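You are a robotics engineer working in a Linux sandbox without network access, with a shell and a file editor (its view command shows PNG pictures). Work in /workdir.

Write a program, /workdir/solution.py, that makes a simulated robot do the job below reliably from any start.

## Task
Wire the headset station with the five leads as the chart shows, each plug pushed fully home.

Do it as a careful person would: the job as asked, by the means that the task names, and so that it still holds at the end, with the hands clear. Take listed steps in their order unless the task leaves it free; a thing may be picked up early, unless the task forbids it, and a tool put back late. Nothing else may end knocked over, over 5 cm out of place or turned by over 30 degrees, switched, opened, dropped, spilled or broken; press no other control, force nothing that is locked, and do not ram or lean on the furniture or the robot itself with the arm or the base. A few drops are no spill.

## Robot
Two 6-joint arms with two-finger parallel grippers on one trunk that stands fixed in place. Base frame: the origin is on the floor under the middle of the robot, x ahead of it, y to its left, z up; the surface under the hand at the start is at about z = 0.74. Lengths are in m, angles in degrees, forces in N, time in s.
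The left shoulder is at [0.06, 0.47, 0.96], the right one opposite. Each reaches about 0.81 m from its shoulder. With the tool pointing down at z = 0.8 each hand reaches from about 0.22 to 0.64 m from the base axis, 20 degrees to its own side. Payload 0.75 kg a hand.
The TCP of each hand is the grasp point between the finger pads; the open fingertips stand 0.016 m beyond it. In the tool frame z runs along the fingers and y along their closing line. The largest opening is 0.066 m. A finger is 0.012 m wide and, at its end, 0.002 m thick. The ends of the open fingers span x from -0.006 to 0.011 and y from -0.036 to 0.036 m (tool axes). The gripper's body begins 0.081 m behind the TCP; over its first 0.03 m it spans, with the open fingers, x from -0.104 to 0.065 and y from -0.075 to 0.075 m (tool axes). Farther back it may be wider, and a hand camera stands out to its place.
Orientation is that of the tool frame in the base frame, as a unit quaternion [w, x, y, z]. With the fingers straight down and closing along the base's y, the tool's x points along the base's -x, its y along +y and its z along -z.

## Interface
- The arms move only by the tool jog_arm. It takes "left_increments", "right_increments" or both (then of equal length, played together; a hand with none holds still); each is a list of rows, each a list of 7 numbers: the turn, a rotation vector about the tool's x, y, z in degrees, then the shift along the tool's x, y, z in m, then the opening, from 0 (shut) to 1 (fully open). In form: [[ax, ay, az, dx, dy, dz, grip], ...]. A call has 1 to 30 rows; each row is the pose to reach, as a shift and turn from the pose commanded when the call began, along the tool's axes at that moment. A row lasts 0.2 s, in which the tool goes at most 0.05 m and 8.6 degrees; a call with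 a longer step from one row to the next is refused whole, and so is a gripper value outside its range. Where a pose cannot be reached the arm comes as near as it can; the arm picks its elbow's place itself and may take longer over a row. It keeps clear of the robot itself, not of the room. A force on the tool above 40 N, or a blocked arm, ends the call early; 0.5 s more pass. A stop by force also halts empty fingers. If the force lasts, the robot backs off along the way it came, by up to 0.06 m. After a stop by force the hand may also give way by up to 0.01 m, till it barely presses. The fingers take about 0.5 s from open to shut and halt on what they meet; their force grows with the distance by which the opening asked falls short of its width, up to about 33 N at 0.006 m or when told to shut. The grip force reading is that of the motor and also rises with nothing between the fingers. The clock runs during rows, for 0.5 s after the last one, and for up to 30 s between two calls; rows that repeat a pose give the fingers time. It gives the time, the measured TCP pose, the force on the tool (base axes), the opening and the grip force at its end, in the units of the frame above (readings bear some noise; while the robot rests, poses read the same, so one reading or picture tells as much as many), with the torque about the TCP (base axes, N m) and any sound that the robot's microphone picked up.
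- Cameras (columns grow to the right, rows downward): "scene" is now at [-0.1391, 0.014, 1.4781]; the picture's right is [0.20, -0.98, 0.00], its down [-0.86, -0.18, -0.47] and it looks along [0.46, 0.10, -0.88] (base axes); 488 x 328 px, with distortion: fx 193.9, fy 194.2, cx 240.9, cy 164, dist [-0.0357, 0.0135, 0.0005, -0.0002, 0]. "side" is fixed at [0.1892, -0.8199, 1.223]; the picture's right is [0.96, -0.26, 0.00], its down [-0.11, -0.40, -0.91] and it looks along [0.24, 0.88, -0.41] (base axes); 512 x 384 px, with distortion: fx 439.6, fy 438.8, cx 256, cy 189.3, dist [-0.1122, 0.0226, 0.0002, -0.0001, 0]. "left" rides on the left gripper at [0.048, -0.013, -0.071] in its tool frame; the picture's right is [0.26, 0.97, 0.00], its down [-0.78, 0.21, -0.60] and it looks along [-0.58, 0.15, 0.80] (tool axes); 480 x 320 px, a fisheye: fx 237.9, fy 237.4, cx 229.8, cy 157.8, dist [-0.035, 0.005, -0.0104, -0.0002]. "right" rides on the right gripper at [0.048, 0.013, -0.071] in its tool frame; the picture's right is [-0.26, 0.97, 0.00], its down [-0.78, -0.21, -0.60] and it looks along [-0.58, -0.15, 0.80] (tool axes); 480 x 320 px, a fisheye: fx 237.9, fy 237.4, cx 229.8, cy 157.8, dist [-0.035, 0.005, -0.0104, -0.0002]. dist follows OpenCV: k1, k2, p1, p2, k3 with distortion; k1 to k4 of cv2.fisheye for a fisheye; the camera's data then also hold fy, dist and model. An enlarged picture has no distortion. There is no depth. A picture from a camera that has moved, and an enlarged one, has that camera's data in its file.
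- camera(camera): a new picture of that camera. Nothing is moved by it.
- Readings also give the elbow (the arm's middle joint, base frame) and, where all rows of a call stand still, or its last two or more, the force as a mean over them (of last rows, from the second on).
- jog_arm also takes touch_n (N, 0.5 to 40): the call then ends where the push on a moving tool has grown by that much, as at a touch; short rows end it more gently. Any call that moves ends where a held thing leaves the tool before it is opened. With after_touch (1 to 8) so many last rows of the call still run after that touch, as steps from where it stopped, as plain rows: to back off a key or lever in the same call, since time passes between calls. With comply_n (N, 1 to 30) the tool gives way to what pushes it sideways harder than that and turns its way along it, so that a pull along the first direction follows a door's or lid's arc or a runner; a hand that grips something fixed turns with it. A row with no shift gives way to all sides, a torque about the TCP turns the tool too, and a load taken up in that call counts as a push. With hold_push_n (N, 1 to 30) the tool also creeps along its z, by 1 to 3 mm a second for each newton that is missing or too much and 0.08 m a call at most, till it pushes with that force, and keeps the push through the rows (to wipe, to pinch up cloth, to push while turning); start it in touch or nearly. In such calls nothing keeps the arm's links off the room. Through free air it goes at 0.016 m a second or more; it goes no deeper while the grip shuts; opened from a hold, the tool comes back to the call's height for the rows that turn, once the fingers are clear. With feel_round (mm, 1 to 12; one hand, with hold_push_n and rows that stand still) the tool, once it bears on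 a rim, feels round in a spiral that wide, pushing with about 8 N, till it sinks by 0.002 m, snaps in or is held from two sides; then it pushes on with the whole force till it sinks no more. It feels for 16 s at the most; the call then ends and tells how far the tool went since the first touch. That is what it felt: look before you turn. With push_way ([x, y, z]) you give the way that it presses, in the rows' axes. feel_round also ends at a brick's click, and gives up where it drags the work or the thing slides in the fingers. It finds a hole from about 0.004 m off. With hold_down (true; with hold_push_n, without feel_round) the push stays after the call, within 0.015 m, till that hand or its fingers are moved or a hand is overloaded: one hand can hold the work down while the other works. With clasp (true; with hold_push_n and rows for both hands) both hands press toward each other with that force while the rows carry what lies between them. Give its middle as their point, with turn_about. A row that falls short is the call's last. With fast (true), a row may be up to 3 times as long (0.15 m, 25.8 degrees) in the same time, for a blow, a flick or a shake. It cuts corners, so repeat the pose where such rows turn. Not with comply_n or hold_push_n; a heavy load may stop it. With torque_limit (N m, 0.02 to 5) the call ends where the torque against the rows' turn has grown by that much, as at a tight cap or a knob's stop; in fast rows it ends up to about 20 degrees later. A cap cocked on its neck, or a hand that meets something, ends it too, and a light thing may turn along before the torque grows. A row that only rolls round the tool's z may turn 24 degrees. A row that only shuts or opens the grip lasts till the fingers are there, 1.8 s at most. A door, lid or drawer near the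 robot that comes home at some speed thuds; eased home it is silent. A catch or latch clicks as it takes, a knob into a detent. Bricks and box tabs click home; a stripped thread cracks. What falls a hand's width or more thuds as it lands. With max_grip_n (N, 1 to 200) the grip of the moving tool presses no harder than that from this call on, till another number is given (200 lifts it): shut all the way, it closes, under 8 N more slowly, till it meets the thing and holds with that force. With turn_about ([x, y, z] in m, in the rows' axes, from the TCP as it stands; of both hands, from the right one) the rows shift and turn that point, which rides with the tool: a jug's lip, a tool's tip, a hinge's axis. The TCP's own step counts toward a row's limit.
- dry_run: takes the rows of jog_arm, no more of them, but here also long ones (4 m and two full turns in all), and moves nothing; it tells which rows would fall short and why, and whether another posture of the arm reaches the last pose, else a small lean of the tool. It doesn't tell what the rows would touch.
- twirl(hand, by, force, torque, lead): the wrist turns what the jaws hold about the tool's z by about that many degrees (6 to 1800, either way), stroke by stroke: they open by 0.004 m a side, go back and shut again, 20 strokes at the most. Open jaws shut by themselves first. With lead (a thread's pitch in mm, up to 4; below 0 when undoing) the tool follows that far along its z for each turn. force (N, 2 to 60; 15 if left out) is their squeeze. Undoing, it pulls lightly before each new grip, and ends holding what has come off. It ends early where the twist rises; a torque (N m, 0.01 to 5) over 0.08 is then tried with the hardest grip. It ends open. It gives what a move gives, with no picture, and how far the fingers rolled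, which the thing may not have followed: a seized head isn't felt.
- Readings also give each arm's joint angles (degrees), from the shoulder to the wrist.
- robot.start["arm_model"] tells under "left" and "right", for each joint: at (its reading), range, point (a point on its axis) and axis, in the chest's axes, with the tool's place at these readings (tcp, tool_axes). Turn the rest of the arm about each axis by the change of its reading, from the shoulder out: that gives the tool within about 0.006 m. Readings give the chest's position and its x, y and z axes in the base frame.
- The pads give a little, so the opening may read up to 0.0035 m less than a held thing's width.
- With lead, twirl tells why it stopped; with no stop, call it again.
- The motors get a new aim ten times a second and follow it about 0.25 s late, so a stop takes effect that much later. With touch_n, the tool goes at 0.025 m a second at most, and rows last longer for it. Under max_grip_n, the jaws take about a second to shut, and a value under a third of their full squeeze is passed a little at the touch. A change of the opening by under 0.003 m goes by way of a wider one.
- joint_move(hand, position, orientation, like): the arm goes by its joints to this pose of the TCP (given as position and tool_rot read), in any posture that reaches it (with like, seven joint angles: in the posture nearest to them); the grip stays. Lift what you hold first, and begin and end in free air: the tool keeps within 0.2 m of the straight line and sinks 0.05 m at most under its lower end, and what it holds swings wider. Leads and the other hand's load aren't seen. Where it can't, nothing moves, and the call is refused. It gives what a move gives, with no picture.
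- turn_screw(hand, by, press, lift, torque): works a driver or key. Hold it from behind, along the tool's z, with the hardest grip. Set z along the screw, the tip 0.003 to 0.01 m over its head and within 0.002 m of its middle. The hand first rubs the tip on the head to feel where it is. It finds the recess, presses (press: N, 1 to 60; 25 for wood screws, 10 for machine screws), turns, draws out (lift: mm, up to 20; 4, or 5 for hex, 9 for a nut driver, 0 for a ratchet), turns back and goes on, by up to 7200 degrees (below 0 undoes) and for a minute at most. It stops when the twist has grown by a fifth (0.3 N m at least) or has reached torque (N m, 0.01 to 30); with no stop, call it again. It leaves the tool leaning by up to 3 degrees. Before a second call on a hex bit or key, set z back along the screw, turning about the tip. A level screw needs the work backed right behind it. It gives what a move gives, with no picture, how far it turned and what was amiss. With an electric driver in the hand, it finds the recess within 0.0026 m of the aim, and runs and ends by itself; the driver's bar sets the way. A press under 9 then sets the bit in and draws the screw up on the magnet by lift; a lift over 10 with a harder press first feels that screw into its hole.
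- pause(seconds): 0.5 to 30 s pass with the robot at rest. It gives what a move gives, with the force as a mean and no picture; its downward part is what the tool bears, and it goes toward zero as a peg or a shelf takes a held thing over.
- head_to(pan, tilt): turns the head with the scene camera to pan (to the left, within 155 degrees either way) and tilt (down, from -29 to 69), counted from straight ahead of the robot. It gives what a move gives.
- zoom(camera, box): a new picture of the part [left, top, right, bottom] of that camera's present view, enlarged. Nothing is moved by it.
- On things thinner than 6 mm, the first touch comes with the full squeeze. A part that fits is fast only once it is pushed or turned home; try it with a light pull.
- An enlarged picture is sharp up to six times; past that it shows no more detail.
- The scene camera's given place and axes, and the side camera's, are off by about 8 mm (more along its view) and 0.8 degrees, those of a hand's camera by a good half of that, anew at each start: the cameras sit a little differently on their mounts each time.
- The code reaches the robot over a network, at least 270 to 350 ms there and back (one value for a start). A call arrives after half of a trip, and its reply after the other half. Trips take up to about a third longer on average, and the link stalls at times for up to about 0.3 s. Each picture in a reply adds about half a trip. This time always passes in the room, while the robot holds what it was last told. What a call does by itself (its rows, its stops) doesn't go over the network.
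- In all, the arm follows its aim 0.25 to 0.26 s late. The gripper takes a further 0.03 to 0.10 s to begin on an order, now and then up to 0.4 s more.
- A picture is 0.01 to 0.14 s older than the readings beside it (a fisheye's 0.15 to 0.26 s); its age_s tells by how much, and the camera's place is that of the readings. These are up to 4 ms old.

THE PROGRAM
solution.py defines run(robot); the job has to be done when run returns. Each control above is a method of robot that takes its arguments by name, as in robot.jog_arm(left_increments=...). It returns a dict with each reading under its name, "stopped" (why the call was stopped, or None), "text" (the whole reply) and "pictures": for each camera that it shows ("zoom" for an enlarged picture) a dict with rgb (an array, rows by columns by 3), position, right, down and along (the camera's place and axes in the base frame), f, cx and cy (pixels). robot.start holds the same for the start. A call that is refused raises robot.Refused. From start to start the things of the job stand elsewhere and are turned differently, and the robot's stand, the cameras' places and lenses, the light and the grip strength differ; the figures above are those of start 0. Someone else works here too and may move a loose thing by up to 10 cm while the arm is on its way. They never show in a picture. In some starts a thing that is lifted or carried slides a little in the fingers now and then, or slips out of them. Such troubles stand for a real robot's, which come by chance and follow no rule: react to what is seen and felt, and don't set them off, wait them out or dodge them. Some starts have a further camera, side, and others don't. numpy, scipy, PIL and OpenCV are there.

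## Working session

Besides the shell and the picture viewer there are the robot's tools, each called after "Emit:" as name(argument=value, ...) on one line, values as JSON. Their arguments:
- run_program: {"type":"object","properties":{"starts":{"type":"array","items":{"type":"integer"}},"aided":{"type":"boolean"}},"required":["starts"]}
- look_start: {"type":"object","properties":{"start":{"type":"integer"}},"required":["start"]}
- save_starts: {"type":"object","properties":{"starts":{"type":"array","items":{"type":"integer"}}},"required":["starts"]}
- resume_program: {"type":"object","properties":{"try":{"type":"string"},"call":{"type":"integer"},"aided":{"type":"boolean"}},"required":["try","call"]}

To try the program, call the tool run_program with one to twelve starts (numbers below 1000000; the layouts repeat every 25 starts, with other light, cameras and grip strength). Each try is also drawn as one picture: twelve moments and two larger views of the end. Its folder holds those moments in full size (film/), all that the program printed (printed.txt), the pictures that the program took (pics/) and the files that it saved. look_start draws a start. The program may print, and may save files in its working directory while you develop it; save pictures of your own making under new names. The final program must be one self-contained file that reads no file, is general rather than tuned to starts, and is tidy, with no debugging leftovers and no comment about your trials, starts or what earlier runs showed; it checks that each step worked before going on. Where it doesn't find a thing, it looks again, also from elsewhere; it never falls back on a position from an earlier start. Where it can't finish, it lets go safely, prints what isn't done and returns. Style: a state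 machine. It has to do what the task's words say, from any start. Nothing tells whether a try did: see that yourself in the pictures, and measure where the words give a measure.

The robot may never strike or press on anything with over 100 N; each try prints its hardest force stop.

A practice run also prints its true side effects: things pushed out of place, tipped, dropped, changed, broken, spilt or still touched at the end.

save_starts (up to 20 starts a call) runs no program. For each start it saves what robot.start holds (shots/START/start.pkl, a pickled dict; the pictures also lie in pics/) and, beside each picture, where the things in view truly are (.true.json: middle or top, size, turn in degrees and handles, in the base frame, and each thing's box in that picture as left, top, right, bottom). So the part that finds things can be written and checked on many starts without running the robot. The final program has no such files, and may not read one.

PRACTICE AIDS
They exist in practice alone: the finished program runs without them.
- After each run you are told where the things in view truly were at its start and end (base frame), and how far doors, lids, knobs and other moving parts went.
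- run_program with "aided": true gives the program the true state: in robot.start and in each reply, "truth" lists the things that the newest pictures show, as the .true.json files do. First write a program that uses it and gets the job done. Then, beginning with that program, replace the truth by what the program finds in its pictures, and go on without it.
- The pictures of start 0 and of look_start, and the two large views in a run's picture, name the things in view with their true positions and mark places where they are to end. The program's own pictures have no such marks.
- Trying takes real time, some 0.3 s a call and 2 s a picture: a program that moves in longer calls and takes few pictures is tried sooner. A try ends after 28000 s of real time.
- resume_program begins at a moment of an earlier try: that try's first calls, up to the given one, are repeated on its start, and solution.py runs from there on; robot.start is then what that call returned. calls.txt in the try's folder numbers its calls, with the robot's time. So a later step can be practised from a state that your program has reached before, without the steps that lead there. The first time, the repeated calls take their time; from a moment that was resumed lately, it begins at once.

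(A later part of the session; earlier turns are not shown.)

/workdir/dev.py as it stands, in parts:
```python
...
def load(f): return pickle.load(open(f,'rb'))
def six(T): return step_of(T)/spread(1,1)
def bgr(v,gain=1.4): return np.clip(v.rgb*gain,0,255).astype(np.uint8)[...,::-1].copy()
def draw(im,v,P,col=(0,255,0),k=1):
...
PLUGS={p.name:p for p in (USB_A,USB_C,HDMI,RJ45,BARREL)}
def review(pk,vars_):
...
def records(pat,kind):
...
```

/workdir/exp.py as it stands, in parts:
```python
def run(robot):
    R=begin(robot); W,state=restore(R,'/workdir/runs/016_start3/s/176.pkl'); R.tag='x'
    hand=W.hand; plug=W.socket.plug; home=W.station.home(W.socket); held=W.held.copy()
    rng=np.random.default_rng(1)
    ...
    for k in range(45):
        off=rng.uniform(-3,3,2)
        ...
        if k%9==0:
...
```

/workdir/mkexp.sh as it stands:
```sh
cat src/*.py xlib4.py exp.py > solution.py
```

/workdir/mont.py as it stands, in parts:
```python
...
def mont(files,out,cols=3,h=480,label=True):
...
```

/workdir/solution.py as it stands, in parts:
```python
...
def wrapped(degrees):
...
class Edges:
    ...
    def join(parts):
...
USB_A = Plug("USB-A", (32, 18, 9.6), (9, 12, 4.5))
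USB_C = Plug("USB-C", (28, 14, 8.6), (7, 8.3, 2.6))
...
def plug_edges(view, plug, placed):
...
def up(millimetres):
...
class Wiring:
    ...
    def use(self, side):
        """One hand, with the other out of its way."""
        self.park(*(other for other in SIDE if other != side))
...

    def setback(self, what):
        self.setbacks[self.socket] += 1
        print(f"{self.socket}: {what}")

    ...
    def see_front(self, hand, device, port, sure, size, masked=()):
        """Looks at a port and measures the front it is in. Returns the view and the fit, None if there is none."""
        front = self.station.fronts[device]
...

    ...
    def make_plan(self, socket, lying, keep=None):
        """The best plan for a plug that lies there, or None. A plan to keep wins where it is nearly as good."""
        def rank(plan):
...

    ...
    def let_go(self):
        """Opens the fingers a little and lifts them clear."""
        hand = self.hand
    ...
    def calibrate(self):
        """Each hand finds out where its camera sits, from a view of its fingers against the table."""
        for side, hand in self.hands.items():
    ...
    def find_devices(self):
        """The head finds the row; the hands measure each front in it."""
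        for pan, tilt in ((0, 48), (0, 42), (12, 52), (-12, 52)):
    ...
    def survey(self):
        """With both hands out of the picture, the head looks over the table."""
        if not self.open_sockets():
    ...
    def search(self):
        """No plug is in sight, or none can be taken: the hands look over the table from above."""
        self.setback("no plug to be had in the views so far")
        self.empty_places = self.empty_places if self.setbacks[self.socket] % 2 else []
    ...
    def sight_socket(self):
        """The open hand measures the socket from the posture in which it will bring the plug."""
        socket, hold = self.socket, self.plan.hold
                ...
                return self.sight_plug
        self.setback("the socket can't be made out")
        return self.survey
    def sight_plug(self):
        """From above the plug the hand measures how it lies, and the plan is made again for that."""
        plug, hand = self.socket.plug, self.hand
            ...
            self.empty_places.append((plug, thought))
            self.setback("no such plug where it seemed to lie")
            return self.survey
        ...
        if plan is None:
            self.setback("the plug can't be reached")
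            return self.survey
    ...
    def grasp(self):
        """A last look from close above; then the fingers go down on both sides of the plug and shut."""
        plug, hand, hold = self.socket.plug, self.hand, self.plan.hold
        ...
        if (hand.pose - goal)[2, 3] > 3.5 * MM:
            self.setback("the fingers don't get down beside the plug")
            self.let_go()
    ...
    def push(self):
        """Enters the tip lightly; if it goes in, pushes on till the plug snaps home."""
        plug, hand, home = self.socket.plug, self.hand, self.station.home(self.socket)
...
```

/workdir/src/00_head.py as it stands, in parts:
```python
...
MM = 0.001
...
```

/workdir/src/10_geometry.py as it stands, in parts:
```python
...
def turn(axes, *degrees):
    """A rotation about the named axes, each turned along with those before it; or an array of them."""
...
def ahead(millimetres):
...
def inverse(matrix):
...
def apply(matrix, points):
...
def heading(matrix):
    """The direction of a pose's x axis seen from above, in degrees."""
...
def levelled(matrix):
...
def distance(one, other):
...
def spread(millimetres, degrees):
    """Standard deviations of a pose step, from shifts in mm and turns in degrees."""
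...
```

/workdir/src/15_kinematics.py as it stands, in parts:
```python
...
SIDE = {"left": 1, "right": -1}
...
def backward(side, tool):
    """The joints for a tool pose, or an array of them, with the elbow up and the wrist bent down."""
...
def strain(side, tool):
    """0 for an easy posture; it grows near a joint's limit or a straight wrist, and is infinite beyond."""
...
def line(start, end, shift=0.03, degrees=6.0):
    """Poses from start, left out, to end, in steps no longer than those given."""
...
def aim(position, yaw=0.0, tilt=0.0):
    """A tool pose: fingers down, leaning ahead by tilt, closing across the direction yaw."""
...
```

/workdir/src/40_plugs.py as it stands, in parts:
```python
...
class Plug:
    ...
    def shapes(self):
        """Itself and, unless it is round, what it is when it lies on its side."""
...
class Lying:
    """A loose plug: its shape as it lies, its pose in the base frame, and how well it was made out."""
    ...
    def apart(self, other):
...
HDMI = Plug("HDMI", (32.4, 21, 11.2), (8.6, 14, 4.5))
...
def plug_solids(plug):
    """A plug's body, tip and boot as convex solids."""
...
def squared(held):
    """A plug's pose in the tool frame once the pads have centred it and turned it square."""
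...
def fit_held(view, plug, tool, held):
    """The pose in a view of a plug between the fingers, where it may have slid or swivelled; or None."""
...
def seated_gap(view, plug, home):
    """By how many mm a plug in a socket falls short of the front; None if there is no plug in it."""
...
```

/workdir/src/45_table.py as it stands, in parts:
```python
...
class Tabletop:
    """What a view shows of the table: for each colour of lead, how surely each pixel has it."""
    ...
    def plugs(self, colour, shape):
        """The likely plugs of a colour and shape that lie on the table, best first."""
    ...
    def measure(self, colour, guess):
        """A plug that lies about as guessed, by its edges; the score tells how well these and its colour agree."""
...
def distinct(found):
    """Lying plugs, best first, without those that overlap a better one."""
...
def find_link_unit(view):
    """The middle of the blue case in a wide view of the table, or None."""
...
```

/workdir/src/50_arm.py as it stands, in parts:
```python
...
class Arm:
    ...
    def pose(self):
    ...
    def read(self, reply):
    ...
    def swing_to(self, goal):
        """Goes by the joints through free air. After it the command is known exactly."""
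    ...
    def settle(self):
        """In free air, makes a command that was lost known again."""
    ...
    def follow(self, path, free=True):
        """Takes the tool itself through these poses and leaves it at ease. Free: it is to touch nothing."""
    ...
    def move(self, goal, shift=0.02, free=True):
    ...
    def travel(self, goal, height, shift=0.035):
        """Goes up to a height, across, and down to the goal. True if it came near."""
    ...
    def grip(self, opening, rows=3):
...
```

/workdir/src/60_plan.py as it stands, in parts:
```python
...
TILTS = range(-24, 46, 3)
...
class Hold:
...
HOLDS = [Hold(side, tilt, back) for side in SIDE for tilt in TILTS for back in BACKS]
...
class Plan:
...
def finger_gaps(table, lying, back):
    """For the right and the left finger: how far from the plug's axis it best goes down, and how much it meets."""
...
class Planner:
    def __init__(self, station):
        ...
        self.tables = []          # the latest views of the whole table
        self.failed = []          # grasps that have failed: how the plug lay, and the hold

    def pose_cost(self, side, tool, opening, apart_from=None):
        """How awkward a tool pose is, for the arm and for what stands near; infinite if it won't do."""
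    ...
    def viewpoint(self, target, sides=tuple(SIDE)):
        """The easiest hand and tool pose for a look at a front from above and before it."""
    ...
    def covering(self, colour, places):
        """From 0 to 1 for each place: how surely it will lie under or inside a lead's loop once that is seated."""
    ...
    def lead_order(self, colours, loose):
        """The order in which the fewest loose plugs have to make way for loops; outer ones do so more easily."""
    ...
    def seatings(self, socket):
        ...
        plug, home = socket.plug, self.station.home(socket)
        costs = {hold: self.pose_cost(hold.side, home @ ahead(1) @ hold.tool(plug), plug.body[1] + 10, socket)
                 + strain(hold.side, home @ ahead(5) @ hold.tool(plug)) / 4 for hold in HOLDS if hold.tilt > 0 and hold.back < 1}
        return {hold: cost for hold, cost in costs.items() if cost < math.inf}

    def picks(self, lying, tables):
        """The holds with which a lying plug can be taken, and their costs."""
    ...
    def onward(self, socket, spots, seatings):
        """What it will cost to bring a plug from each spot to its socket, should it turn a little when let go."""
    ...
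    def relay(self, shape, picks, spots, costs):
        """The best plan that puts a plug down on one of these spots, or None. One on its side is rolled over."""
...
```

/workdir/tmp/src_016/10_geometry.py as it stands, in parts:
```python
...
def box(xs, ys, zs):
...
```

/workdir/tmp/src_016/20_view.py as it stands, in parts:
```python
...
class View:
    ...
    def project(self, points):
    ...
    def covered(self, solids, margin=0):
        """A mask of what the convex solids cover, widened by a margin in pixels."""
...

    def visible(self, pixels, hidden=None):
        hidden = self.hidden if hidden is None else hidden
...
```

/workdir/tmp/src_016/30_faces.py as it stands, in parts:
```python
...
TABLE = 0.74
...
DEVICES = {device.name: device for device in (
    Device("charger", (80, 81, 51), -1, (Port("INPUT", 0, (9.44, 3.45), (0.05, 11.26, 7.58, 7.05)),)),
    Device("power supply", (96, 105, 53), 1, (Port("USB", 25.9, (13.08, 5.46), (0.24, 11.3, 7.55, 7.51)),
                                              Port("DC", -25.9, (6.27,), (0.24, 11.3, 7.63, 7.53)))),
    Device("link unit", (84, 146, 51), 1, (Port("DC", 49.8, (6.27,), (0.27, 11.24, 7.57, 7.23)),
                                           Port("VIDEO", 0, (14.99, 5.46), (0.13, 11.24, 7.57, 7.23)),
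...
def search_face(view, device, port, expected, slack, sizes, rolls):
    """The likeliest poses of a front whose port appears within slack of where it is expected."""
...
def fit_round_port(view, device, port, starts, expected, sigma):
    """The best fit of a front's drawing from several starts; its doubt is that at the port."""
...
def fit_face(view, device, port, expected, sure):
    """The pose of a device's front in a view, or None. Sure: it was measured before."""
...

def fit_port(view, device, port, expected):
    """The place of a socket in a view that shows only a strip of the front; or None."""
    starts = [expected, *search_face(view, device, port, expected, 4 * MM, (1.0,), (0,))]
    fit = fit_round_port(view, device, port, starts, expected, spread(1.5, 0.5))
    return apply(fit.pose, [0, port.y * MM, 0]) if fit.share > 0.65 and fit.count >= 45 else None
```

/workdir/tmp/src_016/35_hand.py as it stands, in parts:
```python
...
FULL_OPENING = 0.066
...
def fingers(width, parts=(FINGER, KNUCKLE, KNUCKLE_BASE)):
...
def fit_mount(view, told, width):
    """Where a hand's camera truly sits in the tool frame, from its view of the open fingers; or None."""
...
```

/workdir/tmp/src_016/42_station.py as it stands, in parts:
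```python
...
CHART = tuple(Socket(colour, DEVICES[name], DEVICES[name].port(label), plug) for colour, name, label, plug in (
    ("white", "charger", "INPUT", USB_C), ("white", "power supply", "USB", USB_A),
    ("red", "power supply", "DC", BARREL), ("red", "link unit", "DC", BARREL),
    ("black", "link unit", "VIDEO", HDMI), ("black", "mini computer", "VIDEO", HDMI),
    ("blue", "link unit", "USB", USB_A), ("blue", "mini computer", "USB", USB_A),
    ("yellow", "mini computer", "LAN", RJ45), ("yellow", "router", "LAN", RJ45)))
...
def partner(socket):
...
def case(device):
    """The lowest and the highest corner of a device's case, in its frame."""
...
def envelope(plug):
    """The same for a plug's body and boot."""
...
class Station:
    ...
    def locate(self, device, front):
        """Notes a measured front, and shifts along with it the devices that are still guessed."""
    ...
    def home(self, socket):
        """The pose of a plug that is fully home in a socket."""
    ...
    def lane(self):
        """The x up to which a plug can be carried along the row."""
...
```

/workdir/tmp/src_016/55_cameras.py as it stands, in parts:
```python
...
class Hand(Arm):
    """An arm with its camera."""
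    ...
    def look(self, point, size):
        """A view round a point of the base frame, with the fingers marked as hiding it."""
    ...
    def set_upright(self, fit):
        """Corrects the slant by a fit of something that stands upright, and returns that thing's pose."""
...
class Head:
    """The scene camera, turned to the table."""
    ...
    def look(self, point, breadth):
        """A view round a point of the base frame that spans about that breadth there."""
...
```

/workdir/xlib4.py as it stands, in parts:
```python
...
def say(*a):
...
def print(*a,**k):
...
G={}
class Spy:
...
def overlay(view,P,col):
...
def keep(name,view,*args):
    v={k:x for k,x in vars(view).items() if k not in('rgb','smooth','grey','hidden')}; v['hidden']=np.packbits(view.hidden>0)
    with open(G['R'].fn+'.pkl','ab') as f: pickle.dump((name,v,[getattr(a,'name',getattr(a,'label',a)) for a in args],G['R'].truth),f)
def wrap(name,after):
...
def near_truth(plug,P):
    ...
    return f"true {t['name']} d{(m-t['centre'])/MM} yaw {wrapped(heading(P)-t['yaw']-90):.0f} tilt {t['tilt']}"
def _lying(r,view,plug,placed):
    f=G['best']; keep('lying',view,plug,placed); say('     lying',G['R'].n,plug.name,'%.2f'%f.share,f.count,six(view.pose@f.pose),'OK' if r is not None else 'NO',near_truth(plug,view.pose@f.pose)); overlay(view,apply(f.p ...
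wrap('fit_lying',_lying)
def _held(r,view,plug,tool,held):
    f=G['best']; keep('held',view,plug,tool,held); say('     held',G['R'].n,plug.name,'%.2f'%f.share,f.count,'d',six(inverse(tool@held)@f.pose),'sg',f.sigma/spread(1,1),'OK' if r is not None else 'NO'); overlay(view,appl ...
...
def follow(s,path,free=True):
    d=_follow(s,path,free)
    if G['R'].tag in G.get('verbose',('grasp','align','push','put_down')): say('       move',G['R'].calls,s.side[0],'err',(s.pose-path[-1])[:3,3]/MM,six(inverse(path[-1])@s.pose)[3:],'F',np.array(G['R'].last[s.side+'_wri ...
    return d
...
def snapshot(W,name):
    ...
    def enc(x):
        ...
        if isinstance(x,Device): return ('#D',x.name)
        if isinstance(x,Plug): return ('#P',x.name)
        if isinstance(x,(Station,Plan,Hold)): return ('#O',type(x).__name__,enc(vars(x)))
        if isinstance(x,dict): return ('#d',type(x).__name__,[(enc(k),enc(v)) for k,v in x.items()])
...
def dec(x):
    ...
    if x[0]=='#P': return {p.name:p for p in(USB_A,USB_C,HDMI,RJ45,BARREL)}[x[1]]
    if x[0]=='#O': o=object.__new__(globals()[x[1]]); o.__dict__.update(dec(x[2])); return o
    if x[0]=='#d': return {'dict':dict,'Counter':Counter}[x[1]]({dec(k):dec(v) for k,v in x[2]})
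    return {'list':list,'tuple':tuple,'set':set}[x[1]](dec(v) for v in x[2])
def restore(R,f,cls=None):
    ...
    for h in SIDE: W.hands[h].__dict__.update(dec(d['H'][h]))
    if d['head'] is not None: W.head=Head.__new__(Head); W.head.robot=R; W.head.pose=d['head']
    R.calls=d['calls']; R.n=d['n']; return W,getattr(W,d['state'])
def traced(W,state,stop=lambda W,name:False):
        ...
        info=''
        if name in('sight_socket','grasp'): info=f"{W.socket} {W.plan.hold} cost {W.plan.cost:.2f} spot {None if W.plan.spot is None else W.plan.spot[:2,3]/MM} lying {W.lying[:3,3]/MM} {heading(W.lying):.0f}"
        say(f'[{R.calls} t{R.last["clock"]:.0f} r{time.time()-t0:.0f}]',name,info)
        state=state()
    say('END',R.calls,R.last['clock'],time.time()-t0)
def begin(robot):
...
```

```bash
cd /workdir; cat > src/70_wiring.py <<'EOF'
# ---------------------------------------------------------------------------------------------
# The job, as a state machine: each state returns the next one
# ---------------------------------------------------------------------------------------------

COLOURS = ("white", "yellow", "black", "red", "blue")
CRUISE = 0.86             # height of an empty hand's TCP on its way
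CARRY = 0.812             # the same with a plug
PATIENCE = 12             # setbacks before a socket is given up
NUDGES = ((0, 0), (0, 1.6), (0, -1.6), (1.6, 0), (-1.6, 0), (0, 3.2))     # outward and up, in mm, push after push
OVERSHOOTS = (4, 6.5, 9, 12)      # how far beyond home a plug is commanded, in mm; the soft arm turns it into force
LOOSE_GAP = 1.8           # mm between a plug's body and the front from which it is not fully home


def parking(side):
    return aim([0.25, 0.45 * SIDE[side], 1.0], 0, 10)


class Wiring:
    def __init__(self, robot):
        self.robot = robot
        self.hands = {side: Hand(robot, side) for side in SIDE}
        self.head = self.station = self.planner = None
        self.setbacks = Counter()                 # for each socket
        self.relays = Counter()                   # for each socket: how often its plug was put down on the way
        self.evictions = Counter()                # and how often it has made way for another lead
        self.begun = set()                        # colours
        self.mirages = []                         # plugs that a hand has looked for in vain
        self.unchecked = set()                    # filled sockets that are yet to be looked at
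        self.socket = self.lying = self.plan = None
        self.make_way = ()                        # the leads whose loops the plug is to be put clear of
        self.held = None                          # the pose of the plug in the tool frame
        self.sighted = None                       # which hand has last measured which socket
        self.pushes = 0                           # with the plug now held

    def run(self):
        state = self.calibrate
        while state is not None:
            state = state()

    # ----- helpers

    @property
    def hand(self):
        return self.hands[self.plan.hold.side]

    def park(self, *sides):
        for side in sides:
            hand = self.hands[side]
            if distance(hand.pose, parking(side)) > 0.03:
                hand.travel(parking(side), CRUISE, 0.045)

    def use(self, side):
        """One hand, with the other out of its way."""
        self.park(*(other for other in SIDE if other != side))
        return self.hands[side]

    def setback(self, what):
        self.setbacks[self.socket] += 1
        print(f"{self.socket}: {what}")

    def open_sockets(self, colour=None):
        return [socket for socket in CHART if socket not in self.station.filled and socket.device in self.station.found
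                and self.setbacks[socket] < PATIENCE and colour in (None, socket.colour)]

    def loose_plugs(self, colour):
        """For the open sockets of one lead, the plugs that the latest views of the table show for them."""
        ends = self.open_sockets(colour)
        seen = {plug: distinct([lying for table in self.planner.tables for shape in plug.shapes() for lying in table.plugs(colour, shape)
                                if all(lying.apart(mirage) > 12 * MM for mirage in self.mirages)])[:4]
                for plug in {socket.plug for socket in ends}}
        pairings = [{socket: lying for socket, lying in zip(ends, choice) if lying}
                    for choice in itertools.product(*(seen[socket.plug] + [None] for socket in ends))]
        best = max((pairing for pairing in pairings if len(distinct(pairing.values())) == len(pairing)),
                   key=lambda pairing: sum(lying.score for lying in pairing.values()))
        return dict(zip(best, sorted(best.values(), key=lambda lying: -lying.middle[1]))) if len(seen) == 1 else best

    def make_plan(self, socket, lying, picks, make_way, keep=None):
        """The best plan for a plug that lies there, or None. A plan to keep wins where it is nearly as good."""
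        plans = self.planner.plans(socket, lying, picks, make_way)
        for plan in plans:
            kept = keep is not None and (plan.hold.side, plan.spot is None) == (keep.hold.side, keep.spot is None)
            plan.cost += (plan.spot is not None) * (0.6 + self.relays[socket]) - 0.5 * kept
        return min(plans, key=lambda plan: plan.cost, default=None)

    def see_front(self, hand, device, port, sure, size):
        """Looks at a port and measures the front it is in. Returns the view and the fit, None if there is none."""
        front = self.station.fronts[device]
        view = hand.look(apply(front, [0, port.y * MM, 0.004]), size)
        seated = [inverse(view.pose) @ self.station.home(socket) for socket in self.station.filled if socket.device == device]
        with view.hiding([apply(home, box(*envelope(HDMI).T)) for home in seated], view.f / 60):
            fit = fit_face(view, device, port, inverse(view.pose) @ front, sure)
        if fit is not None:
            at_port = pose([0, port.y * MM, 0])
            measured = levelled(hand.set_upright(fit) @ at_port)
            if device in self.station.found:
                trust = 1 / (1 + (fit.sigma[5] / math.radians(0.7)) ** 2)
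                measured = pose(measured[:3, 3], turn("z", heading(front) + trust * (heading(measured) - heading(front))))
            self.station.locate(device, measured @ inverse(at_port))
            view.pose = hand.pose @ hand.mount
        return view, fit

    def see_lying(self, shapes, size, within):
        """Measures the plug near where it is thought to lie. Returns what the view shows of the table, or None."""
        colour, thought = self.socket.colour, self.lying
        table = Tabletop(self.hand.look(thought.middle, size), self.station, 0.2)

        def rank(lying):
            return lying.score - 5 * lying.apart(thought)

        guesses = [thought] if len(shapes) == 1 else []
        for shape in shapes:
            guesses += sorted((lying for lying in table.plugs(colour, shape) if lying.apart(thought) < within), key=rank)[-2:]
        found = [lying for lying in (table.measure(colour, guess) for guess in guesses) if lying.score > 0.45]
        if not found:
            return None
        self.lying = max(found, key=rank)
        return table

    def see_socket(self):
        """Measures the socket past the plug in the fingers. Returns the view."""
        socket, hand = self.socket, self.hand
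        view = hand.look(apply(hand.pose @ self.held, [-0.004, 0, 0]), 170)
        with view.hiding([apply(inverse(hand.mount) @ self.held, solid) for solid in plug_solids(socket.plug)], view.f / 70):
            place = fit_port(view, socket.device, socket.port, inverse(view.pose) @ self.station.fronts[socket.device])
        if place is not None:
            shift = apply(view.pose, place) - self.station.home(socket)[:3, 3]
            self.station.fronts[socket.device] = pose(shift) @ self.station.fronts[socket.device]
        return view

    def tip(self):
        """The end of the held plug, in mm: into the socket, to its left, and above it."""
        return apply(inverse(self.station.home(self.socket)) @ self.hand.pose @ self.held, [self.socket.plug.tip[0] * MM, 0, 0]) / MM

    def tool_for(self, depth, left=0.0, above=0.0):
        """The tool's pose that puts the end of the held plug there."""
        return self.station.home(self.socket) @ pose(np.array([depth - self.socket.plug.tip[0], left, above]) * MM) @ inverse(self.held)

    def let_go(self):
        """Opens the fingers a little and lifts them clear."""
        hand = self.hand
        hand.grip(max(hand.opening, hand.width + 9 * MM))
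        hand.move(up(22) @ hand.pose @ up(-12), 0.008, False)
        self.held = None

    def miss(self, what):
        """A grasp has failed: another hold is to be preferred there."""
        self.setback(what)
        self.planner.failed.append((self.lying, self.plan.hold))
        self.let_go()
        return self.survey

    # ----- states

    def calibrate(self):
        """Each hand finds out where its camera sits, from a view of its fingers against the table."""
        for side, hand in self.hands.items():
            hand.opening = FULL_OPENING
            hand.swing_to(parking(side))
            for x, y in ((0.31, 0.42), (0.36, 0.47), (0.33, 0.3)):
                hand.travel(aim([x, y * SIDE[side], 0.84], 0, -5), CRUISE)
                view = hand.look(hand.pose[:3, 3], 300)
                view.hidden[:] = 0
                mount = fit_mount(view, hand.mount, hand.width)
                if mount is not None:
                    hand.mount = mount
                    break
            self.park(side)
        return self.find_devices

    def find_devices(self):
        """The head finds the row; the hands measure each front in it."""
        for pan, tilt in ((0, 48), (0, 42), (12, 52), (-12, 52)):
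            self.head = Head(self.robot, pan, tilt)
            middle = find_link_unit(self.head.wide)
            if middle is not None:
                break
        else:
            return self.finish
        self.station = Station(middle)
        self.planner = Planner(self.station)
        link, row = DEVICES["link unit"], list(DEVICES.values())
        for device in [row[index] for index in ((2, 1, 0, 3, 4) if middle[1] > 0 else (2, 3, 4, 1, 0))] * 2:
            port = device.ports[len(device.ports) // 2]
            for shift in ((0, 0, 0), (-0.02, 0.03, 0.01), (-0.02, -0.03, 0.01), (-0.04, 0, 0.03)):
                if device not in self.station.found:
                    side, tool = self.planner.viewpoint(apply(self.station.fronts[device], [-0.01, port.y * MM, 0.01]) + shift)
                    hand = self.use(side)
                    hand.travel(tool, CRUISE)
                    self.see_front(hand, device, port, False, 250)
        if link in self.station.found:
            self.head.align(middle, apply(self.station.fronts[link], case(link).mean(axis=0)))
        return self.survey

    def survey(self):
        """With both hands out of the picture, the head looks over the table."""
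        popped = any("pop" in hand.heard for hand in self.hands.values())
        for hand in self.hands.values():
            hand.heard.clear()
        if popped:
            self.unchecked |= self.station.filled
        if popped or not self.open_sockets():
            return self.inspect
        self.park(*SIDE)
        y = self.station.fronts[DEVICES["link unit"]][1, 3]
        self.planner.tables = [Tabletop(self.head.look([0.41, y + shift, TABLE], 0.62), self.station, 0.275) for shift in (0.24, -0.24)]
        return self.choose

    def choose(self):
        """Picks the next plug: one of the lead whose turn it is, or one that this lead's loop would cover."""
        colours = [colour for colour in COLOURS if self.open_sockets(colour)]
        loose = {socket: lying for colour in colours for socket, lying in self.loose_plugs(colour).items()}
        order = self.planner.lead_order(colours, loose)
        first = min(order, key=lambda colour: (sum(self.setbacks[socket] for socket in self.open_sockets(colour)) // 5,
                                               colour not in self.begun))
        in_the_way = {socket: (first, *order[:order.index(socket.colour)]) for socket, lying in loose.items()
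                      if socket.colour != first and not {first, socket.colour} & self.begun and lying.score > 0.5
                      and self.planner.covering(first, lying.middle) > 0.4 and self.evictions[socket] + self.setbacks[socket] < 2}
        for wanted in (in_the_way, {socket: () for socket in loose if socket.colour == first}):
            jobs = []
            for socket, make_way in wanted.items():
                lying, other = loose[socket], loose.get(partner(socket))
                plan = self.make_plan(socket, lying, self.planner.picks(lying, self.planner.tables), make_way)
                if plan is not None:
                    goal = plan.spot if make_way else self.station.home(socket)
                    crosses = other is not None and (other.middle - lying.middle)[1] * (goal[1, 3] - other.middle[1]) > 0
                    jobs.append((min(plan.cost, 1 + plan.cost / 3) + 2 * crosses + 0.7 * self.setbacks[socket], socket, plan))
            if jobs:
                _, self.socket, self.plan = min(jobs, key=lambda job: job[0])
                self.lying, self.make_way = loose[self.socket], wanted[self.socket]
                return self.sight_socket
        self.socket = self.open_sockets(first)[0]
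        return self.search

    def search(self):
        """No plug is in sight, or none can be taken: the hands look over the table from above."""
        self.setback("no plug to be had in the views so far")
        if self.setbacks[self.socket] % 2 == 0:
            self.mirages = []
        middle = self.station.fronts[DEVICES["link unit"]][1, 3]
        self.planner.tables = []
        for y in middle + np.arange(0.39, -0.4, -0.13):
            hand = self.use("left" if y > 0 else "right")
            hand.opening = FULL_OPENING
            hand.travel(aim([0.33 + 0.04 * (self.setbacks[self.socket] % 3), y, 0.92], 0, 0), CRUISE)
            self.planner.tables.append(Tabletop(hand.look([0.37, y, TABLE], 290), self.station, 0.2))
        return self.choose if self.open_sockets() else self.inspect

    def sight_socket(self):
        """The open hand measures the socket from the posture in which it will bring the plug."""
        socket, hold = self.socket, self.plan.hold
        hand = self.use(hold.side)
        if self.plan.spot is not None or self.sighted == (hold.side, socket):
            return self.sight_plug
        hand.opening = 0.05
        for shift in ((-0.035, 0, 0.022), (-0.05, 0, 0.04)):
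            hand.travel(pose(shift) @ self.station.home(socket) @ hold.tool(socket.plug), CRUISE)
            if any(self.see_front(hand, socket.device, socket.port, sure, 200)[1] for sure in (True, False)):
                self.sighted = (hold.side, socket)
                return self.sight_plug
        self.setback("the socket can't be made out")
        return self.survey

    def sight_plug(self):
        """From above the plug the hand measures how it lies, and the plan is made again for that."""
        hand, before = self.hand, (self.socket, self.plan.hold.side, self.plan.spot is None)
        steepness = (12, 0, 21)[self.setbacks[self.socket] % 3]
        tools = {tilt: up(70) @ levelled(self.lying.pose) @ Hold(hand.side, tilt, 0.55).tool(self.lying.shape) for tilt in TILTS}
        hand.opening = 0.06
        hand.travel(tools[min(tools, key=lambda tilt: self.planner.pose_cost(hand.side, tools[tilt], 60) + abs(tilt - steepness) / 20)], CRUISE)
        sockets = {shape: socket for socket in self.open_sockets(self.socket.colour) + [self.socket] for shape in socket.plug.shapes()}
        table = self.see_lying(list(sockets), 240, 0.12)
        if table is None:
            self.mirages.append(self.lying)
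            self.setback("no such plug where it seemed to lie")
            return self.survey
        self.socket = sockets[self.lying.shape]
        plan = self.make_plan(self.socket, self.lying, self.planner.picks(self.lying, [table]), self.make_way, self.plan)
        if plan is None:
            self.setback("the plug can't be reached")
            return self.survey
        self.plan = plan
        if before == (self.socket, plan.hold.side, plan.spot is None) or plan.hold.side == hand.side and plan.spot is not None:
            return self.grasp
        self.setbacks[self.socket] += 0.25
        return self.sight_socket

    def grasp(self):
        """A last look from close above; then the fingers go down on both sides of the plug and shut."""
        shape, hand, hold = self.lying.shape, self.hand, self.plan.hold
        hand.opening = (shape.body[1] + 26) * MM
        above = up(27) @ levelled(self.lying.pose) @ Hold(hold.side, hold.tilt, max(hold.back, 0.55)).tool(shape)
        if distance(hand.pose, above) > 0.08 or np.abs(backward(hold.side, above) - hand.joints).max() > 35:
            hand.travel(above, CRUISE)
        else:
            hand.move(above, 0.012)
        table = self.see_lying([shape], 170, 0.02)
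        if table is None:
            return self.miss("the plug is no longer to be seen")
        (right, _), (left, _) = finger_gaps(table, self.lying, hold.back)
        hand.opening = (right + left) * MM
        goal = self.lying.pose @ pose([0, (left - right) / 2 * MM, 0]) @ hold.tool(shape)
        hand.follow(line(hand.pose, up(16) @ goal, 0.006) + line(up(16) @ goal, up(11) @ goal, 0.003))
        for _ in range(2):
            hand.move(goal, 0.004, False)
            if (hand.pose - goal)[2, 3] < 1.2 * MM:
                break
        if (hand.pose - goal)[2, 3] > 7 * MM:
            return self.miss("the fingers don't get down beside the plug")
        held = squared(inverse(hand.pose) @ self.lying.pose)
        hand.grip(0, 5)
        width = hand.width / MM + 1
        felt = min(self.socket.plug.shapes(), key=lambda shape: abs(shape.body[1] - width)) if hold.back < 1 else shape
        if not (abs(felt.body[1] - width) < 1.3 if hold.back < 1 else 3 < width < 10):
            return self.miss("the fingers have not shut on the plug alone")
        if felt != shape:
            self.lying.shape = felt
            self.plan = self.make_plan(self.socket, self.lying, {hold: 0}, self.make_way) or self.plan
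        if not self.make_way:
            self.begun.add(self.socket.colour)
        self.held, self.pushes = held, 0
        return self.lift

    def lift(self):
        """Draws the plug back from under what may lie on it and from the devices, and raises it."""
        hand = self.hand
        raised = up(5) @ hand.pose
        drawn = pose(-0.03 * levelled(raised @ self.held)[:3, 0]) @ raised
        if self.planner.pose_cost(hand.side, drawn, 20) == math.inf:
            drawn = raised
        in_lane = up(12) @ pose([min(self.station.lane() - (drawn @ self.held)[0, 3], 0), 0, 0]) @ drawn
        hand.follow(line(hand.pose, raised, 0.003) + line(raised, drawn, 0.008) + line(drawn, in_lane, 0.01), False)
        return self.carry if self.plan.spot is None else self.put_down

    def put_down(self):
        """Carries the plug to its spot on the table and lets it go there."""
        hand, tool = self.hand, self.plan.spot @ self.plan.hold.tool(self.lying.shape)
        hand.travel(up(12) @ tool, CARRY, 0.022)
        hand.move(up(1.5) @ tool, 0.003, False)
        self.let_go()
        (self.evictions if self.make_way else self.relays)[self.socket] += 1
        self.setbacks[self.socket] += self.relays[self.socket] > 2
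        self.mirages = []
        return self.survey

    def carry(self):
        """Brings the plug before its socket."""
        self.hand.travel(self.tool_for(-40, 0, 4), CARRY, 0.022)
        return self.align

    def align(self):
        """The camera measures the plug in the fingers from a little way off, and the socket from closer."""
        socket, hand = self.socket, self.hand
        if self.tip()[0] > -34:
            hand.move(self.tool_for(-36, *self.tip()[1:]), 0.004, False)
        hand.settle()
        hand.move(self.tool_for(-24), 0.004)
        if abs(hand.width / MM + 1 - socket.plug.body[1]) > 2.5:
            self.setback("the plug has slipped in the fingers")
            return self.give_back
        view = self.see_socket()
        with view.hiding([apply(inverse(view.pose) @ self.station.home(socket), port_marks(socket.port))], 2):
            fit = fit_held(view, socket.plug, inverse(hand.mount), self.held)
        if fit is not None:
            self.held = hand.mount @ fit.pose
        hand.move(self.tool_for(-11), 0.003)
        self.see_socket()
        return self.push

    def push(self):
        """Enters the tip lightly; if it goes in, pushes on till the plug snaps home."""
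        hand, length = self.hand, self.socket.plug.tip[0]
        outward, above = NUDGES[self.pushes]
        offset = np.array([(outward + 1.6 * math.sin(math.radians(hand.joints[0]))) * SIDE[hand.side], above + 1.2])
        self.pushes += 1
        for left_over in (2, 1, 0):
            hand.move(self.tool_for(-2, *offset), 0.003)
            if not left_over or np.linalg.norm(self.tip()[1:] - offset) < 1:
                break
            hand.move(self.tool_for(-13, *offset), 0.004)
        depths, heard = [], len(hand.heard)

        def latched():
            return hand.heard[heard:][-1:] == ["snap"]

        for depth in (4.5, 7):
            hand.move(self.tool_for(depth, *offset), 0.002, False)
            depths.append(self.tip()[0])
        if depths[1] > 2.5 or depths[1] - depths[0] > 0.8:
            for overshoot in OVERSHOOTS:
                if not latched() and not hand.adrift:
                    hand.move(self.tool_for(length + overshoot, *self.tip()[1:]), 0.002, False)
        if latched():
            return self.release
        if self.pushes < len(NUDGES):
            return self.align
        self.setback("the plug doesn't go in")
        self.planner.refused.append((self.socket, self.plan.hold))
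        return self.give_back

    def give_back(self):
        """The plug is put down, to be taken anew."""
        socket, hand, planner = self.socket, self.hand, self.planner
        hand.move(self.tool_for(-45, *self.tip()[1:]), 0.006, False)
        self.lying, self.sighted = Lying(socket.plug, hand.pose @ self.held, 1.0), None
        spots, costs = planner.spots(socket, self.lying)
        plan = planner.relay(socket.plug, {self.plan.hold: 0}, spots, costs + planner.onward(socket, spots, planner.seatings(socket)))
        self.plan = plan or Plan(0, self.plan.hold, spots[costs.argmin()])
        return self.put_down

    def release(self):
        """Eases the push and lets the seated plug go."""
        self.hand.follow([ahead(1) @ self.hand.pose], False)
        self.let_go()
        self.station.filled.add(self.socket)
        self.unchecked.add(self.socket)
        self.mirages = []
        return self.survey

    def inspect(self):
        """Looks, at one socket after the other, whether the plug's body lies against the front."""
        if not self.unchecked:
            return self.survey if self.open_sockets() else self.finish
        socket = self.socket = max(self.unchecked, key=lambda socket: self.station.home(socket)[1, 3])
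        self.unchecked.remove(socket)
        for shift in ((0, 0, 0), (-0.01, 0.02, 0.005), (-0.01, -0.02, 0.005)):
            side, tool = self.planner.viewpoint(apply(self.station.home(socket), [0.005, 0, -0.008]) + shift)
            hand = self.use(side)
            hand.opening = 0.06
            hand.travel(tool, CRUISE - 0.03)
            view, face = self.see_front(hand, socket.device, socket.port, True, 190)
            gap = None if face is None else seated_gap(view, socket.plug, face.pose @ pose([0, socket.port.y * MM, 0]))
            if gap is not None and gap < LOOSE_GAP:
                return self.inspect
            if gap is not None:
                self.lying = Lying(socket.plug, self.station.home(socket) @ ahead(-gap), 1.0)
                return self.take_out
        self.setback("the plug is not in its socket")
        self.station.filled.remove(socket)
        return self.inspect

    def take_out(self):
        """Grips a plug that is not fully home, to draw it out and push it in anew."""
        socket, seatings = self.socket, self.planner.seatings(self.socket)
        self.setback("the plug is not fully home")
        if self.setbacks[socket] >= PATIENCE or not seatings:
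            self.station.filled.remove(socket)
            return self.inspect
        self.plan = Plan(0, min(seatings, key=lambda hold: seatings[hold] + hold.cost), None)
        hand, tool = self.use(self.plan.hold.side), self.plan.hold.tool(socket.plug)
        in_socket = inverse(self.station.home(socket)) @ self.lying.pose
        hand.opening = 0.05
        hand.travel(pose([-0.02, 0, 0.035]) @ self.lying.pose @ tool, CRUISE)
        self.see_front(hand, socket.device, socket.port, True, 200)
        placed = self.station.home(socket) @ in_socket
        hand.opening = (socket.plug.body[1] + 12) * MM
        hand.follow(line(hand.pose, up(20) @ placed @ tool, 0.008) + line(up(20) @ placed @ tool, placed @ tool, 0.004), False)
        self.held, self.pushes, self.make_way = squared(inverse(hand.pose) @ placed), 0, ()
        hand.grip(0, 5)
        self.station.filled.remove(socket)
        return self.align

    def finish(self):
        """Takes the hands clear and tells what is not done."""
        self.park(*SIDE)
        for socket in CHART:
            if self.station is None or socket not in self.station.filled:
                print(f"Not done: {socket}.")
        return None
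EOF
python3 - <<'EOF'
p='/workdir/src/60_plan.py'; s=open(p).read()
s=s.replace('''        self.failed = []          # grasps that have failed: how the plug lay, and the hold
''','''        self.failed = []          # grasps that have failed: how the plug lay, and the hold
        self.refused = []         # pushes that have failed: the socket and the hold
''')
s=s.replace('''        costs = {hold: self.pose_cost(hold.side, home @ ahead(1) @ hold.tool(plug), plug.body[1] + 10, socket)
                 + strain(hold.side, home @ ahead(5) @ hold.tool(plug)) / 4 for hold in HOLDS if hold.tilt > 0 and hold.back < 1}
''','''        refused = [hold for other, hold in self.refused if other == socket]
        costs = {hold: self.pose_cost(hold.side, home @ ahead(1) @ hold.tool(plug), plug.body[1] + 10, socket)
                 + strain(hold.side, home @ ahead(5) @ hold.tool(plug)) / 4
                 + sum(0.6 for other in refused if other.side == hold.side and abs(hold.tilt - other.tilt) < 7)
                 for hold in HOLDS if hold.tilt > 0 and hold.back < 1}
''')
open(p,'w').write(s)
p='/workdir/src/20_view.py'; s=open(p).read()
s=s.replace('''    def visible(self, pixels''','''    @contextlib.contextmanager
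    def hiding(self, solids, margin):
        """For a while, what these solids cover is left out of every fit."""
        before, self.hidden = self.hidden, self.hidden | self.covered(solids, margin)
        yield
        self.hidden = before

    def visible(self, pixels''')
open(p,'w').write(s)
p='/workdir/src/30_faces.py'; s=open(p).read()
a=s.index('def fit_port')
s=s[:a]+'''def fit_port(view, device, port, expected):
    """The place of a socket in a view that shows only a strip of the front; or None."""
    for slack in (4, 12):
        starts = [expected, *search_face(view, device, port, expected, slack * MM, (1.0,), (0,))]
        fit = fit_round_port(view, device, port, starts, expected, spread(0.4 * slack, 0.5))
        if fit.share > 0.65 and fit.count >= 45:
            return apply(fit.pose, [0, port.y * MM, 0])
    return None


def port_marks(port):
    """The part of a front, from a socket's middle, that its hole, its rim and its label take."""
    half_width, half_height = port.hole[0] / 2 + 2, port.hole[-1] / 2 + 2
    return np.vstack([box([0], (-half_width, half_width), [-half_height]), box([0], (-17, 17), (10, 20))]) * MM


'''
open(p,'w').write(s)
EOF
tail -c 300 src/30_faces.py | cat -A | tail -4; cat src/90_run.py; tail -c 100 src/70_wiring.py | cat -A
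```

```text
    half_width, half_height = port.hole[0] / 2 + 2, port.hole[-1] / 2 + 2$
    return np.vstack([box([0], (-half_width, half_width), [-half_height]), box([0], (-17, 17), (10, 20))]) * MM$
$
$
def run(robot):
    Wiring(robot).run()
ocket not in self.station.filled:$
                print(f"Not done: {socket}.")$
        return None$
```

```bash
cd /workdir; python3 - <<'EOF'
p='src/70_wiring.py'; s=open(p).read()
s=s.replace('''        self.setbacks[self.socket] += 0.25
        return self.sight_socket
''','''        self.changes += 1
        if self.changes < 3:
            return self.sight_socket
        self.setback("no plan holds from one look to the next")
        return self.survey
''')
s=s.replace('''self.lying, self.make_way = loose[self.socket], wanted[self.socket]''','''self.lying, self.make_way, self.changes = loose[self.socket], wanted[self.socket], 0''')
s=s.replace('''        self.pushes = 0                           # with the plug now held
''','''        self.changes = self.pushes = 0            # of plan, and with the plug now held
''')
s=s.replace('''            self.setback("the plug has slipped in the fingers")
            return self.give_back
''','''            self.setback("the plug has slipped in the fingers")
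            if hand.width > 2 * MM:
                return self.give_back
            self.let_go()
            return self.survey
''')
open(p,'w').write(s+'\n\n')

s=open('xlib4.py').read()
a=s.index('def _lying'); b=s.index('def _held')
s=s[:a]+'''def _see_lying(f):
    def g(W,shapes,size,within):
        G['meas']=[]; thought=W.lying; t=f(W,shapes,size,within); R=G['R']; view=G['table'].view
        keep('lying2',view,W.socket.colour,[(x.name,x.tipped) for x in shapes],(thought.shape.name,thought.shape.tipped,thought.pose),within)
        l=W.lying
        say('     lying',R.n,'OK' if t else 'NO',l.shape.name+'*'*l.shape.tipped,'%.2f'%l.score,six(l.pose),near_truth(l.shape,l.pose),'|',' '.join('%s%s:%.2f>%.2f'%(m.shape.name,'*'*m.shape.tipped,a.score,m.score) for a,m in G['meas']))
        for m in ([l] if t else [m for _,m in G['meas']]):
            P=inverse(view.pose)@m.pose; overlay(view,apply(P,plug_edges(view,m.shape,P).points),(255,0,255) if t else (0,0,255))
        return t
    return g
Wiring.see_lying=_see_lying(Wiring.see_lying)
_measure=Tabletop.measure
def measure(s,colour,guess):
    r=_measure(s,colour,guess); G['meas'].append((guess,r)); return r
Tabletop.measure=measure
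_tinit=Tabletop.__init__
def tinit(s,view,station,nearest):
    _tinit(s,view,station,nearest); G['table']=s; s.fn=G['R'].fn
    keep('table',view,{d.name:f for d,f in station.fronts.items()},[CHART.index(k) for k in station.filled],nearest)
Tabletop.__init__=tinit
_loose=Wiring.loose_plugs
def loose_plugs(W,colour):
    r=_loose(W,colour); say('     loose',colour,' '.join('%s%s(%.0f %.0f %.0f %.2f)'%(l.shape.name,'*'*l.shape.tipped,*l.middle[:2]/MM,heading(l.pose),l.score) for l in r.values())); return r
Wiring.loose_plugs=loose_plugs
_order=Planner.lead_order
def lead_order(s,colours,loose):
    r=_order(s,colours,loose); say('     order',r); return r
Planner.lead_order=lead_order
_tip=Wiring.tip
def tip(W):
    r=_tip(W)
    if G['R'].tag=='push' and G.get('lasttip')!=G['R'].calls: say('       tip',G['R'].calls,r,'F',np.array(G['R'].last[W.hand.side+'_wrist_force'])); G['lasttip']=G['R'].calls
    return r
Wiring.tip=tip
'''+s[b:]
s=s.replace("def _held(r,view,plug,tool,held):","def _held(r,view,plug,tool,held):")
s=s.replace("('grasp','align','push','put_down')","('grasp','put_down','take_out')")
s=s.replace("if isinstance(x,Plug): return ('#P',x.name)","if isinstance(x,Plug): return ('#P',x.name,x.tipped)")
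s=s.replace("[x[1]]\n    if x[0]=='#O'","[x[1]].shapes()[x[2]]\n    if x[0]=='#O'")
s=s.replace("if isinstance(x,(Station,Plan,Hold)):","if isinstance(x,Planner): return ('#O','Planner',enc(dict(failed=x.failed,refused=x.refused,tables=[])))\n        if isinstance(x,(Station,Plan,Hold,Lying)):")
s=s.replace("    if d['head'] is not None:","    if W.planner: W.planner.station=W.station\n    if d['head'] is not None:")
s=s.replace('''lying {W.lying[:3,3]/MM} {heading(W.lying):.0f}"''','''lying {W.lying.pose[:3,3]/MM} {heading(W.lying.pose):.0f}{' TIPPED'*W.lying.shape.tipped}{' WAY '+W.make_way[0] if W.make_way else ''}"''')
s=s.replace("[getattr(a,'name',getattr(a,'label',a)) for a in args]","[getattr(a,'name',getattr(a,'label',a)) for a in args]")
s=s.replace('''        state=state()
    say('END\'''','''        try: state=state()
        except Exception:
            import traceback; say('!! CRASH',traceback.format_exc()); raise
    say('END\'''')
open('xlib5.py','w').write(s)
open('mkexp.sh','w').write('cat src/*.py xlib5.py exp.py > solution.py\n')
open('exp_std.py','w').write('''def run(robot):
    W=Wiring(begin(robot)); traced(W,W.calibrate,lambda W,n:n=='survey' and sum(W.setbacks.values())>=10)
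''')
EOF
cp exp_std.py exp.py; sh mkexp.sh; python3 -c "import solution"; grep -n "CRASH" xlib5.py | head -2
cat > tmp/ev1.py <<'EOF'
import sys; sys.path.insert(0,'/workdir')
from dev import *
COL={'USB-A':None,'USB-C':'white','HDMI':'black','RJ45':'yellow','barrel':'red'}
S=Station(np.array([0.9,0,0.768])); seen=set(); ims=[]
for f,v,args,truth in records('016*','lying'):
    if f in seen: continue
    seen.add(f)
    snap=sorted(glob.glob(f.split('/v/')[0]+'/s/[0-9]*.pkl'),key=lambda p:int(os.path.basename(p)[:-4]))[5]
    d=load(snap)
    def find(x,key):
        return [v for k,v in x[2] if k==key][0]
    st=find(d['W'],'station')[2]; fr=find(st,'fronts'); S.fronts={DEVICES[k[1]]:v for k,v in fr[2]}
    view=review(f,v); plug=PLUGS[args[0]]; thought=Lying(plug,args[1],1)
    T=[t for t in truth if 'plug' in t['name']]
    if not T: continue
    t=min(T,key=lambda t:np.linalg.norm(thought.middle-t['centre'])); col=t['name'].split()[0]; col=COL[plug.name] or (col if col in('white','blue') else 'white')
    t0=time.time(); tab=Tabletop(view,S,0.2)
    shapes=plug.shapes() if col!='white' else USB_A.shapes()+USB_C.shapes()
    res=[]
    for sh in shapes:
        for g in [l for l in tab.plugs(col,sh) if l.apart(thought)<0.015][:2]: res.append((g,tab.measure(col,g)))
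    if not res: print(f[-42:],'none'); continue
    g,b=max(res,key=lambda r:r[1].score)
    m=apply(b.pose,[(b.shape.tip[0]-9-b.shape.body[0])/2*MM,0,0]); t=min(T,key=lambda t:np.linalg.norm(m-t['centre']))
    print(f.split('runs/016_start')[1][:-4].replace('/v/',' ')[:16],b.shape.name+'*'*b.shape.tipped,'%.2f'%b.score,np.round((m-t['centre'])/MM),'%.0f'%wrapped(heading(b.pose)-t['yaw']-90),'tilt',t['tilt'],'|',' '.join('%s%s:%.2f>%.2f'%(m.shape.name[-1],'*'*m.shape.tipped,a.score,m.score) for a,m in res if m is not b),'%.1fs'%(time.time()-t0))
EOF
python3 tmp/ev1.py > tmp/ev1.txt; awk '{ if ($4<0.75 || $0 ~ /\*  *0/ || $0 ~ /none/) print }' tmp/ev1.txt | cut -c1-170; wc -l tmp/ev1.txt; head -8 tmp/ev1.txt
```

```text
144:            import traceback; say('!! CRASH',traceback.format_exc()); raise
0 029_l_sight_pl HDMI 0.71 [ 7. -4.  2.] -4 tilt 88 | I*:0.67>0.00 0.8s
0 030_l_grasp HDMI 0.62 [ 6. -5.  3.] -4 tilt 88 |  0.7s
0 034_r_sight_pl HDMI 0.73 [7. 6. 0.] 0 tilt 90 | I*:0.61>0.28 0.9s
0 040_l_grasp HDMI 0.69 [ 6. -5.  3.] -4 tilt 89 |  0.7s
14 084_r_sight_p HDMI 0.54 [ 2. -9.  1.] -5 tilt 90 | I*:0.58>0.37 I*:0.38>0.00 0.7s
14 085_r_grasp HDMI 0.31 [ -8. -12.   0.] -6 tilt 90 | I*:0.61>0.29 I*:0.53>0.22 0.5s
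3 083_l_sight_pl HDMI 0.38 [ -1. -15.  -8.] -8 tilt 86 | I*:0.52>0.28 0.8s
3 092_l_sight_pl USB-C* 0.70 [ 1. -7.  3.] -5 tilt 90 | A:0.70>0.00 A*:0.58>0.00 A*:0.54>0.00 C:0.68>0.00 C*:0.55>0.00 1.6s
3 129_r_sight_pl barrel 0.00 [ 3. -3. -0.] -4 tilt 90 |  0.5s
6 038_l_sight_pl HDMI 0.72 [ 7.  4. -5.] 0 tilt 90 | I*:0.71>0.46 0.4s
6 039_l_grasp HDMI 0.64 [ 3.  2. -2.] -0 tilt 90 | I*:0.68>0.40 0.5s
6 047_r_sight_pl HDMI 0.59 [-2.  0.  0.] 6 tilt 77 | I*:0.64>0.00 I*:0.41>0.42 0.9s
6 048_r_grasp HDMI 0.67 [-1.  0. -1.] 4 tilt 77 | I*:0.80>0.29 0.6s
dir/runs/016_start6/v/127_r_sight_plug.pkl none
6 128_l_sight_pl USB-A* 0.36 [-45. -14. -21.] -159 tilt 89 | A:0.45>0.26 A*:0.52>0.32 0.8s
dir/runs/016_start6/v/131_r_sight_plug.pkl none
6 134_r_sight_pl USB-A 0.47 [ 2.  9. -0.] -18 tilt 90 |  0.6s
6 135_l_sight_pl USB-A 0.32 [-42. -19. -21.] 46 tilt 89 | A*:0.59>0.00 0.7s
6 138_r_sight_pl USB-A* 0.48 [  5. -13.  10.] 172 tilt 90 | A:0.77>0.48 A*:0.78>0.35 1.2s
6 139_l_sight_pl USB-A* 0.94 [ 4. -4. -0.] -16 tilt 90 | A:0.97>0.00 1.3s
6 142_r_sight_pl USB-A 0.46 [-1.  9. -6.] -17 tilt 90 |  0.9s
6 143_l_sight_pl USB-A 0.36 [ 56. -39.  -5.] -36 tilt 90 | A*:0.57>0.00 0.8s
6 144_r_sight_pl USB-A 0.41 [  1.   8. -13.] 106 tilt 94 | A*:0.89>0.00 1.2s
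6 147_r_sight_pl USB-A 0.50 [-2. 12. -9.] -19 tilt 90 | A*:0.86>0.00 A*:0.69>0.48 1.2s
6 148_l_sight_pl USB-A 0.00 [ 57. -42.  -4.] 123 tilt 90 |  0.6s
105 tmp/ev1.txt
0 012_r_sight_pl RJ45 0.98 [7. 2. 3.] 0 tilt 90 | 5*:0.92>0.62 0.8s
0 013_r_grasp RJ45 0.97 [5. 2. 3.] 0 tilt 90 | 5*:0.92>0.59 0.7s
0 021_r_sight_pl RJ45 0.94 [ 1.  7. -1.] 1 tilt 90 | 5*:0.90>0.72 0.4s
0 022_r_grasp RJ45 0.95 [0. 6. 0.] 1 tilt 90 | 5*:0.90>0.62 0.5s
0 029_l_sight_pl HDMI 0.71 [ 7. -4.  2.] -4 tilt 88 | I*:0.67>0.00 0.8s
0 030_l_grasp HDMI 0.62 [ 6. -5.  3.] -4 tilt 88 |  0.7s
0 034_r_sight_pl HDMI 0.73 [7. 6. 0.] 0 tilt 90 | I*:0.61>0.28 0.9s
0 039_l_sight_pl HDMI 0.83 [ 8. -4.  1.] -4 tilt 89 | I*:0.70>0.00 1.0s
```

```bash
cd /workdir; cat >> dev.py <<'EOF'
def crop(im,view,P,half=90,k=2):
    u,w=view.project(P); u=int(np.clip(u,half,view.width-half)); w=int(np.clip(w,half,view.height-half))
    return im[(w-half)*k:(w+half)*k,(u-half)*k:(u+half)*k]
def show_lying(view,l,label='',gain=1.8,half=100):
    im=cv2.resize(bgr(view,gain),None,fx=2,fy=2,interpolation=cv2.INTER_CUBIC); P=inverse(view.pose)@l.pose
    draw(im,view,apply(P,plug_edges(view,l.shape,P).points),(255,0,255),2)
    im=crop(im,view,apply(inverse(view.pose),l.middle),half).copy(); cv2.putText(im,label,(4,14),0,0.5,(0,255,255),1); return im
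EOF
python3 - <<'EOF'
s=open('/workdir/tmp/ev1.py').read()
s=s.replace("    seen.add(f)\n","    seen.add(f)\n    key=f.split('_start')[1].replace('/v/','/')[:-4].split('_')[0]\n    if sys.argv[1:] and key not in sys.argv[1:]: continue\n")
s+="    ims.append(show_lying(view,b,key+' %.2f'%b.score,half=130))\nif sys.argv[1:]: mont(ims,'/workdir/tmp/m.png',4,400)\n"
open('/workdir/tmp/ev1.py','w').write(s)
EOF
python3 tmp/ev1.py 6/134 6/138 6/142 6/147 14/084 14/085 3/083 3/129 0/030 6/047 6/039 3/092 >/dev/null
```

```text
(no output)
```

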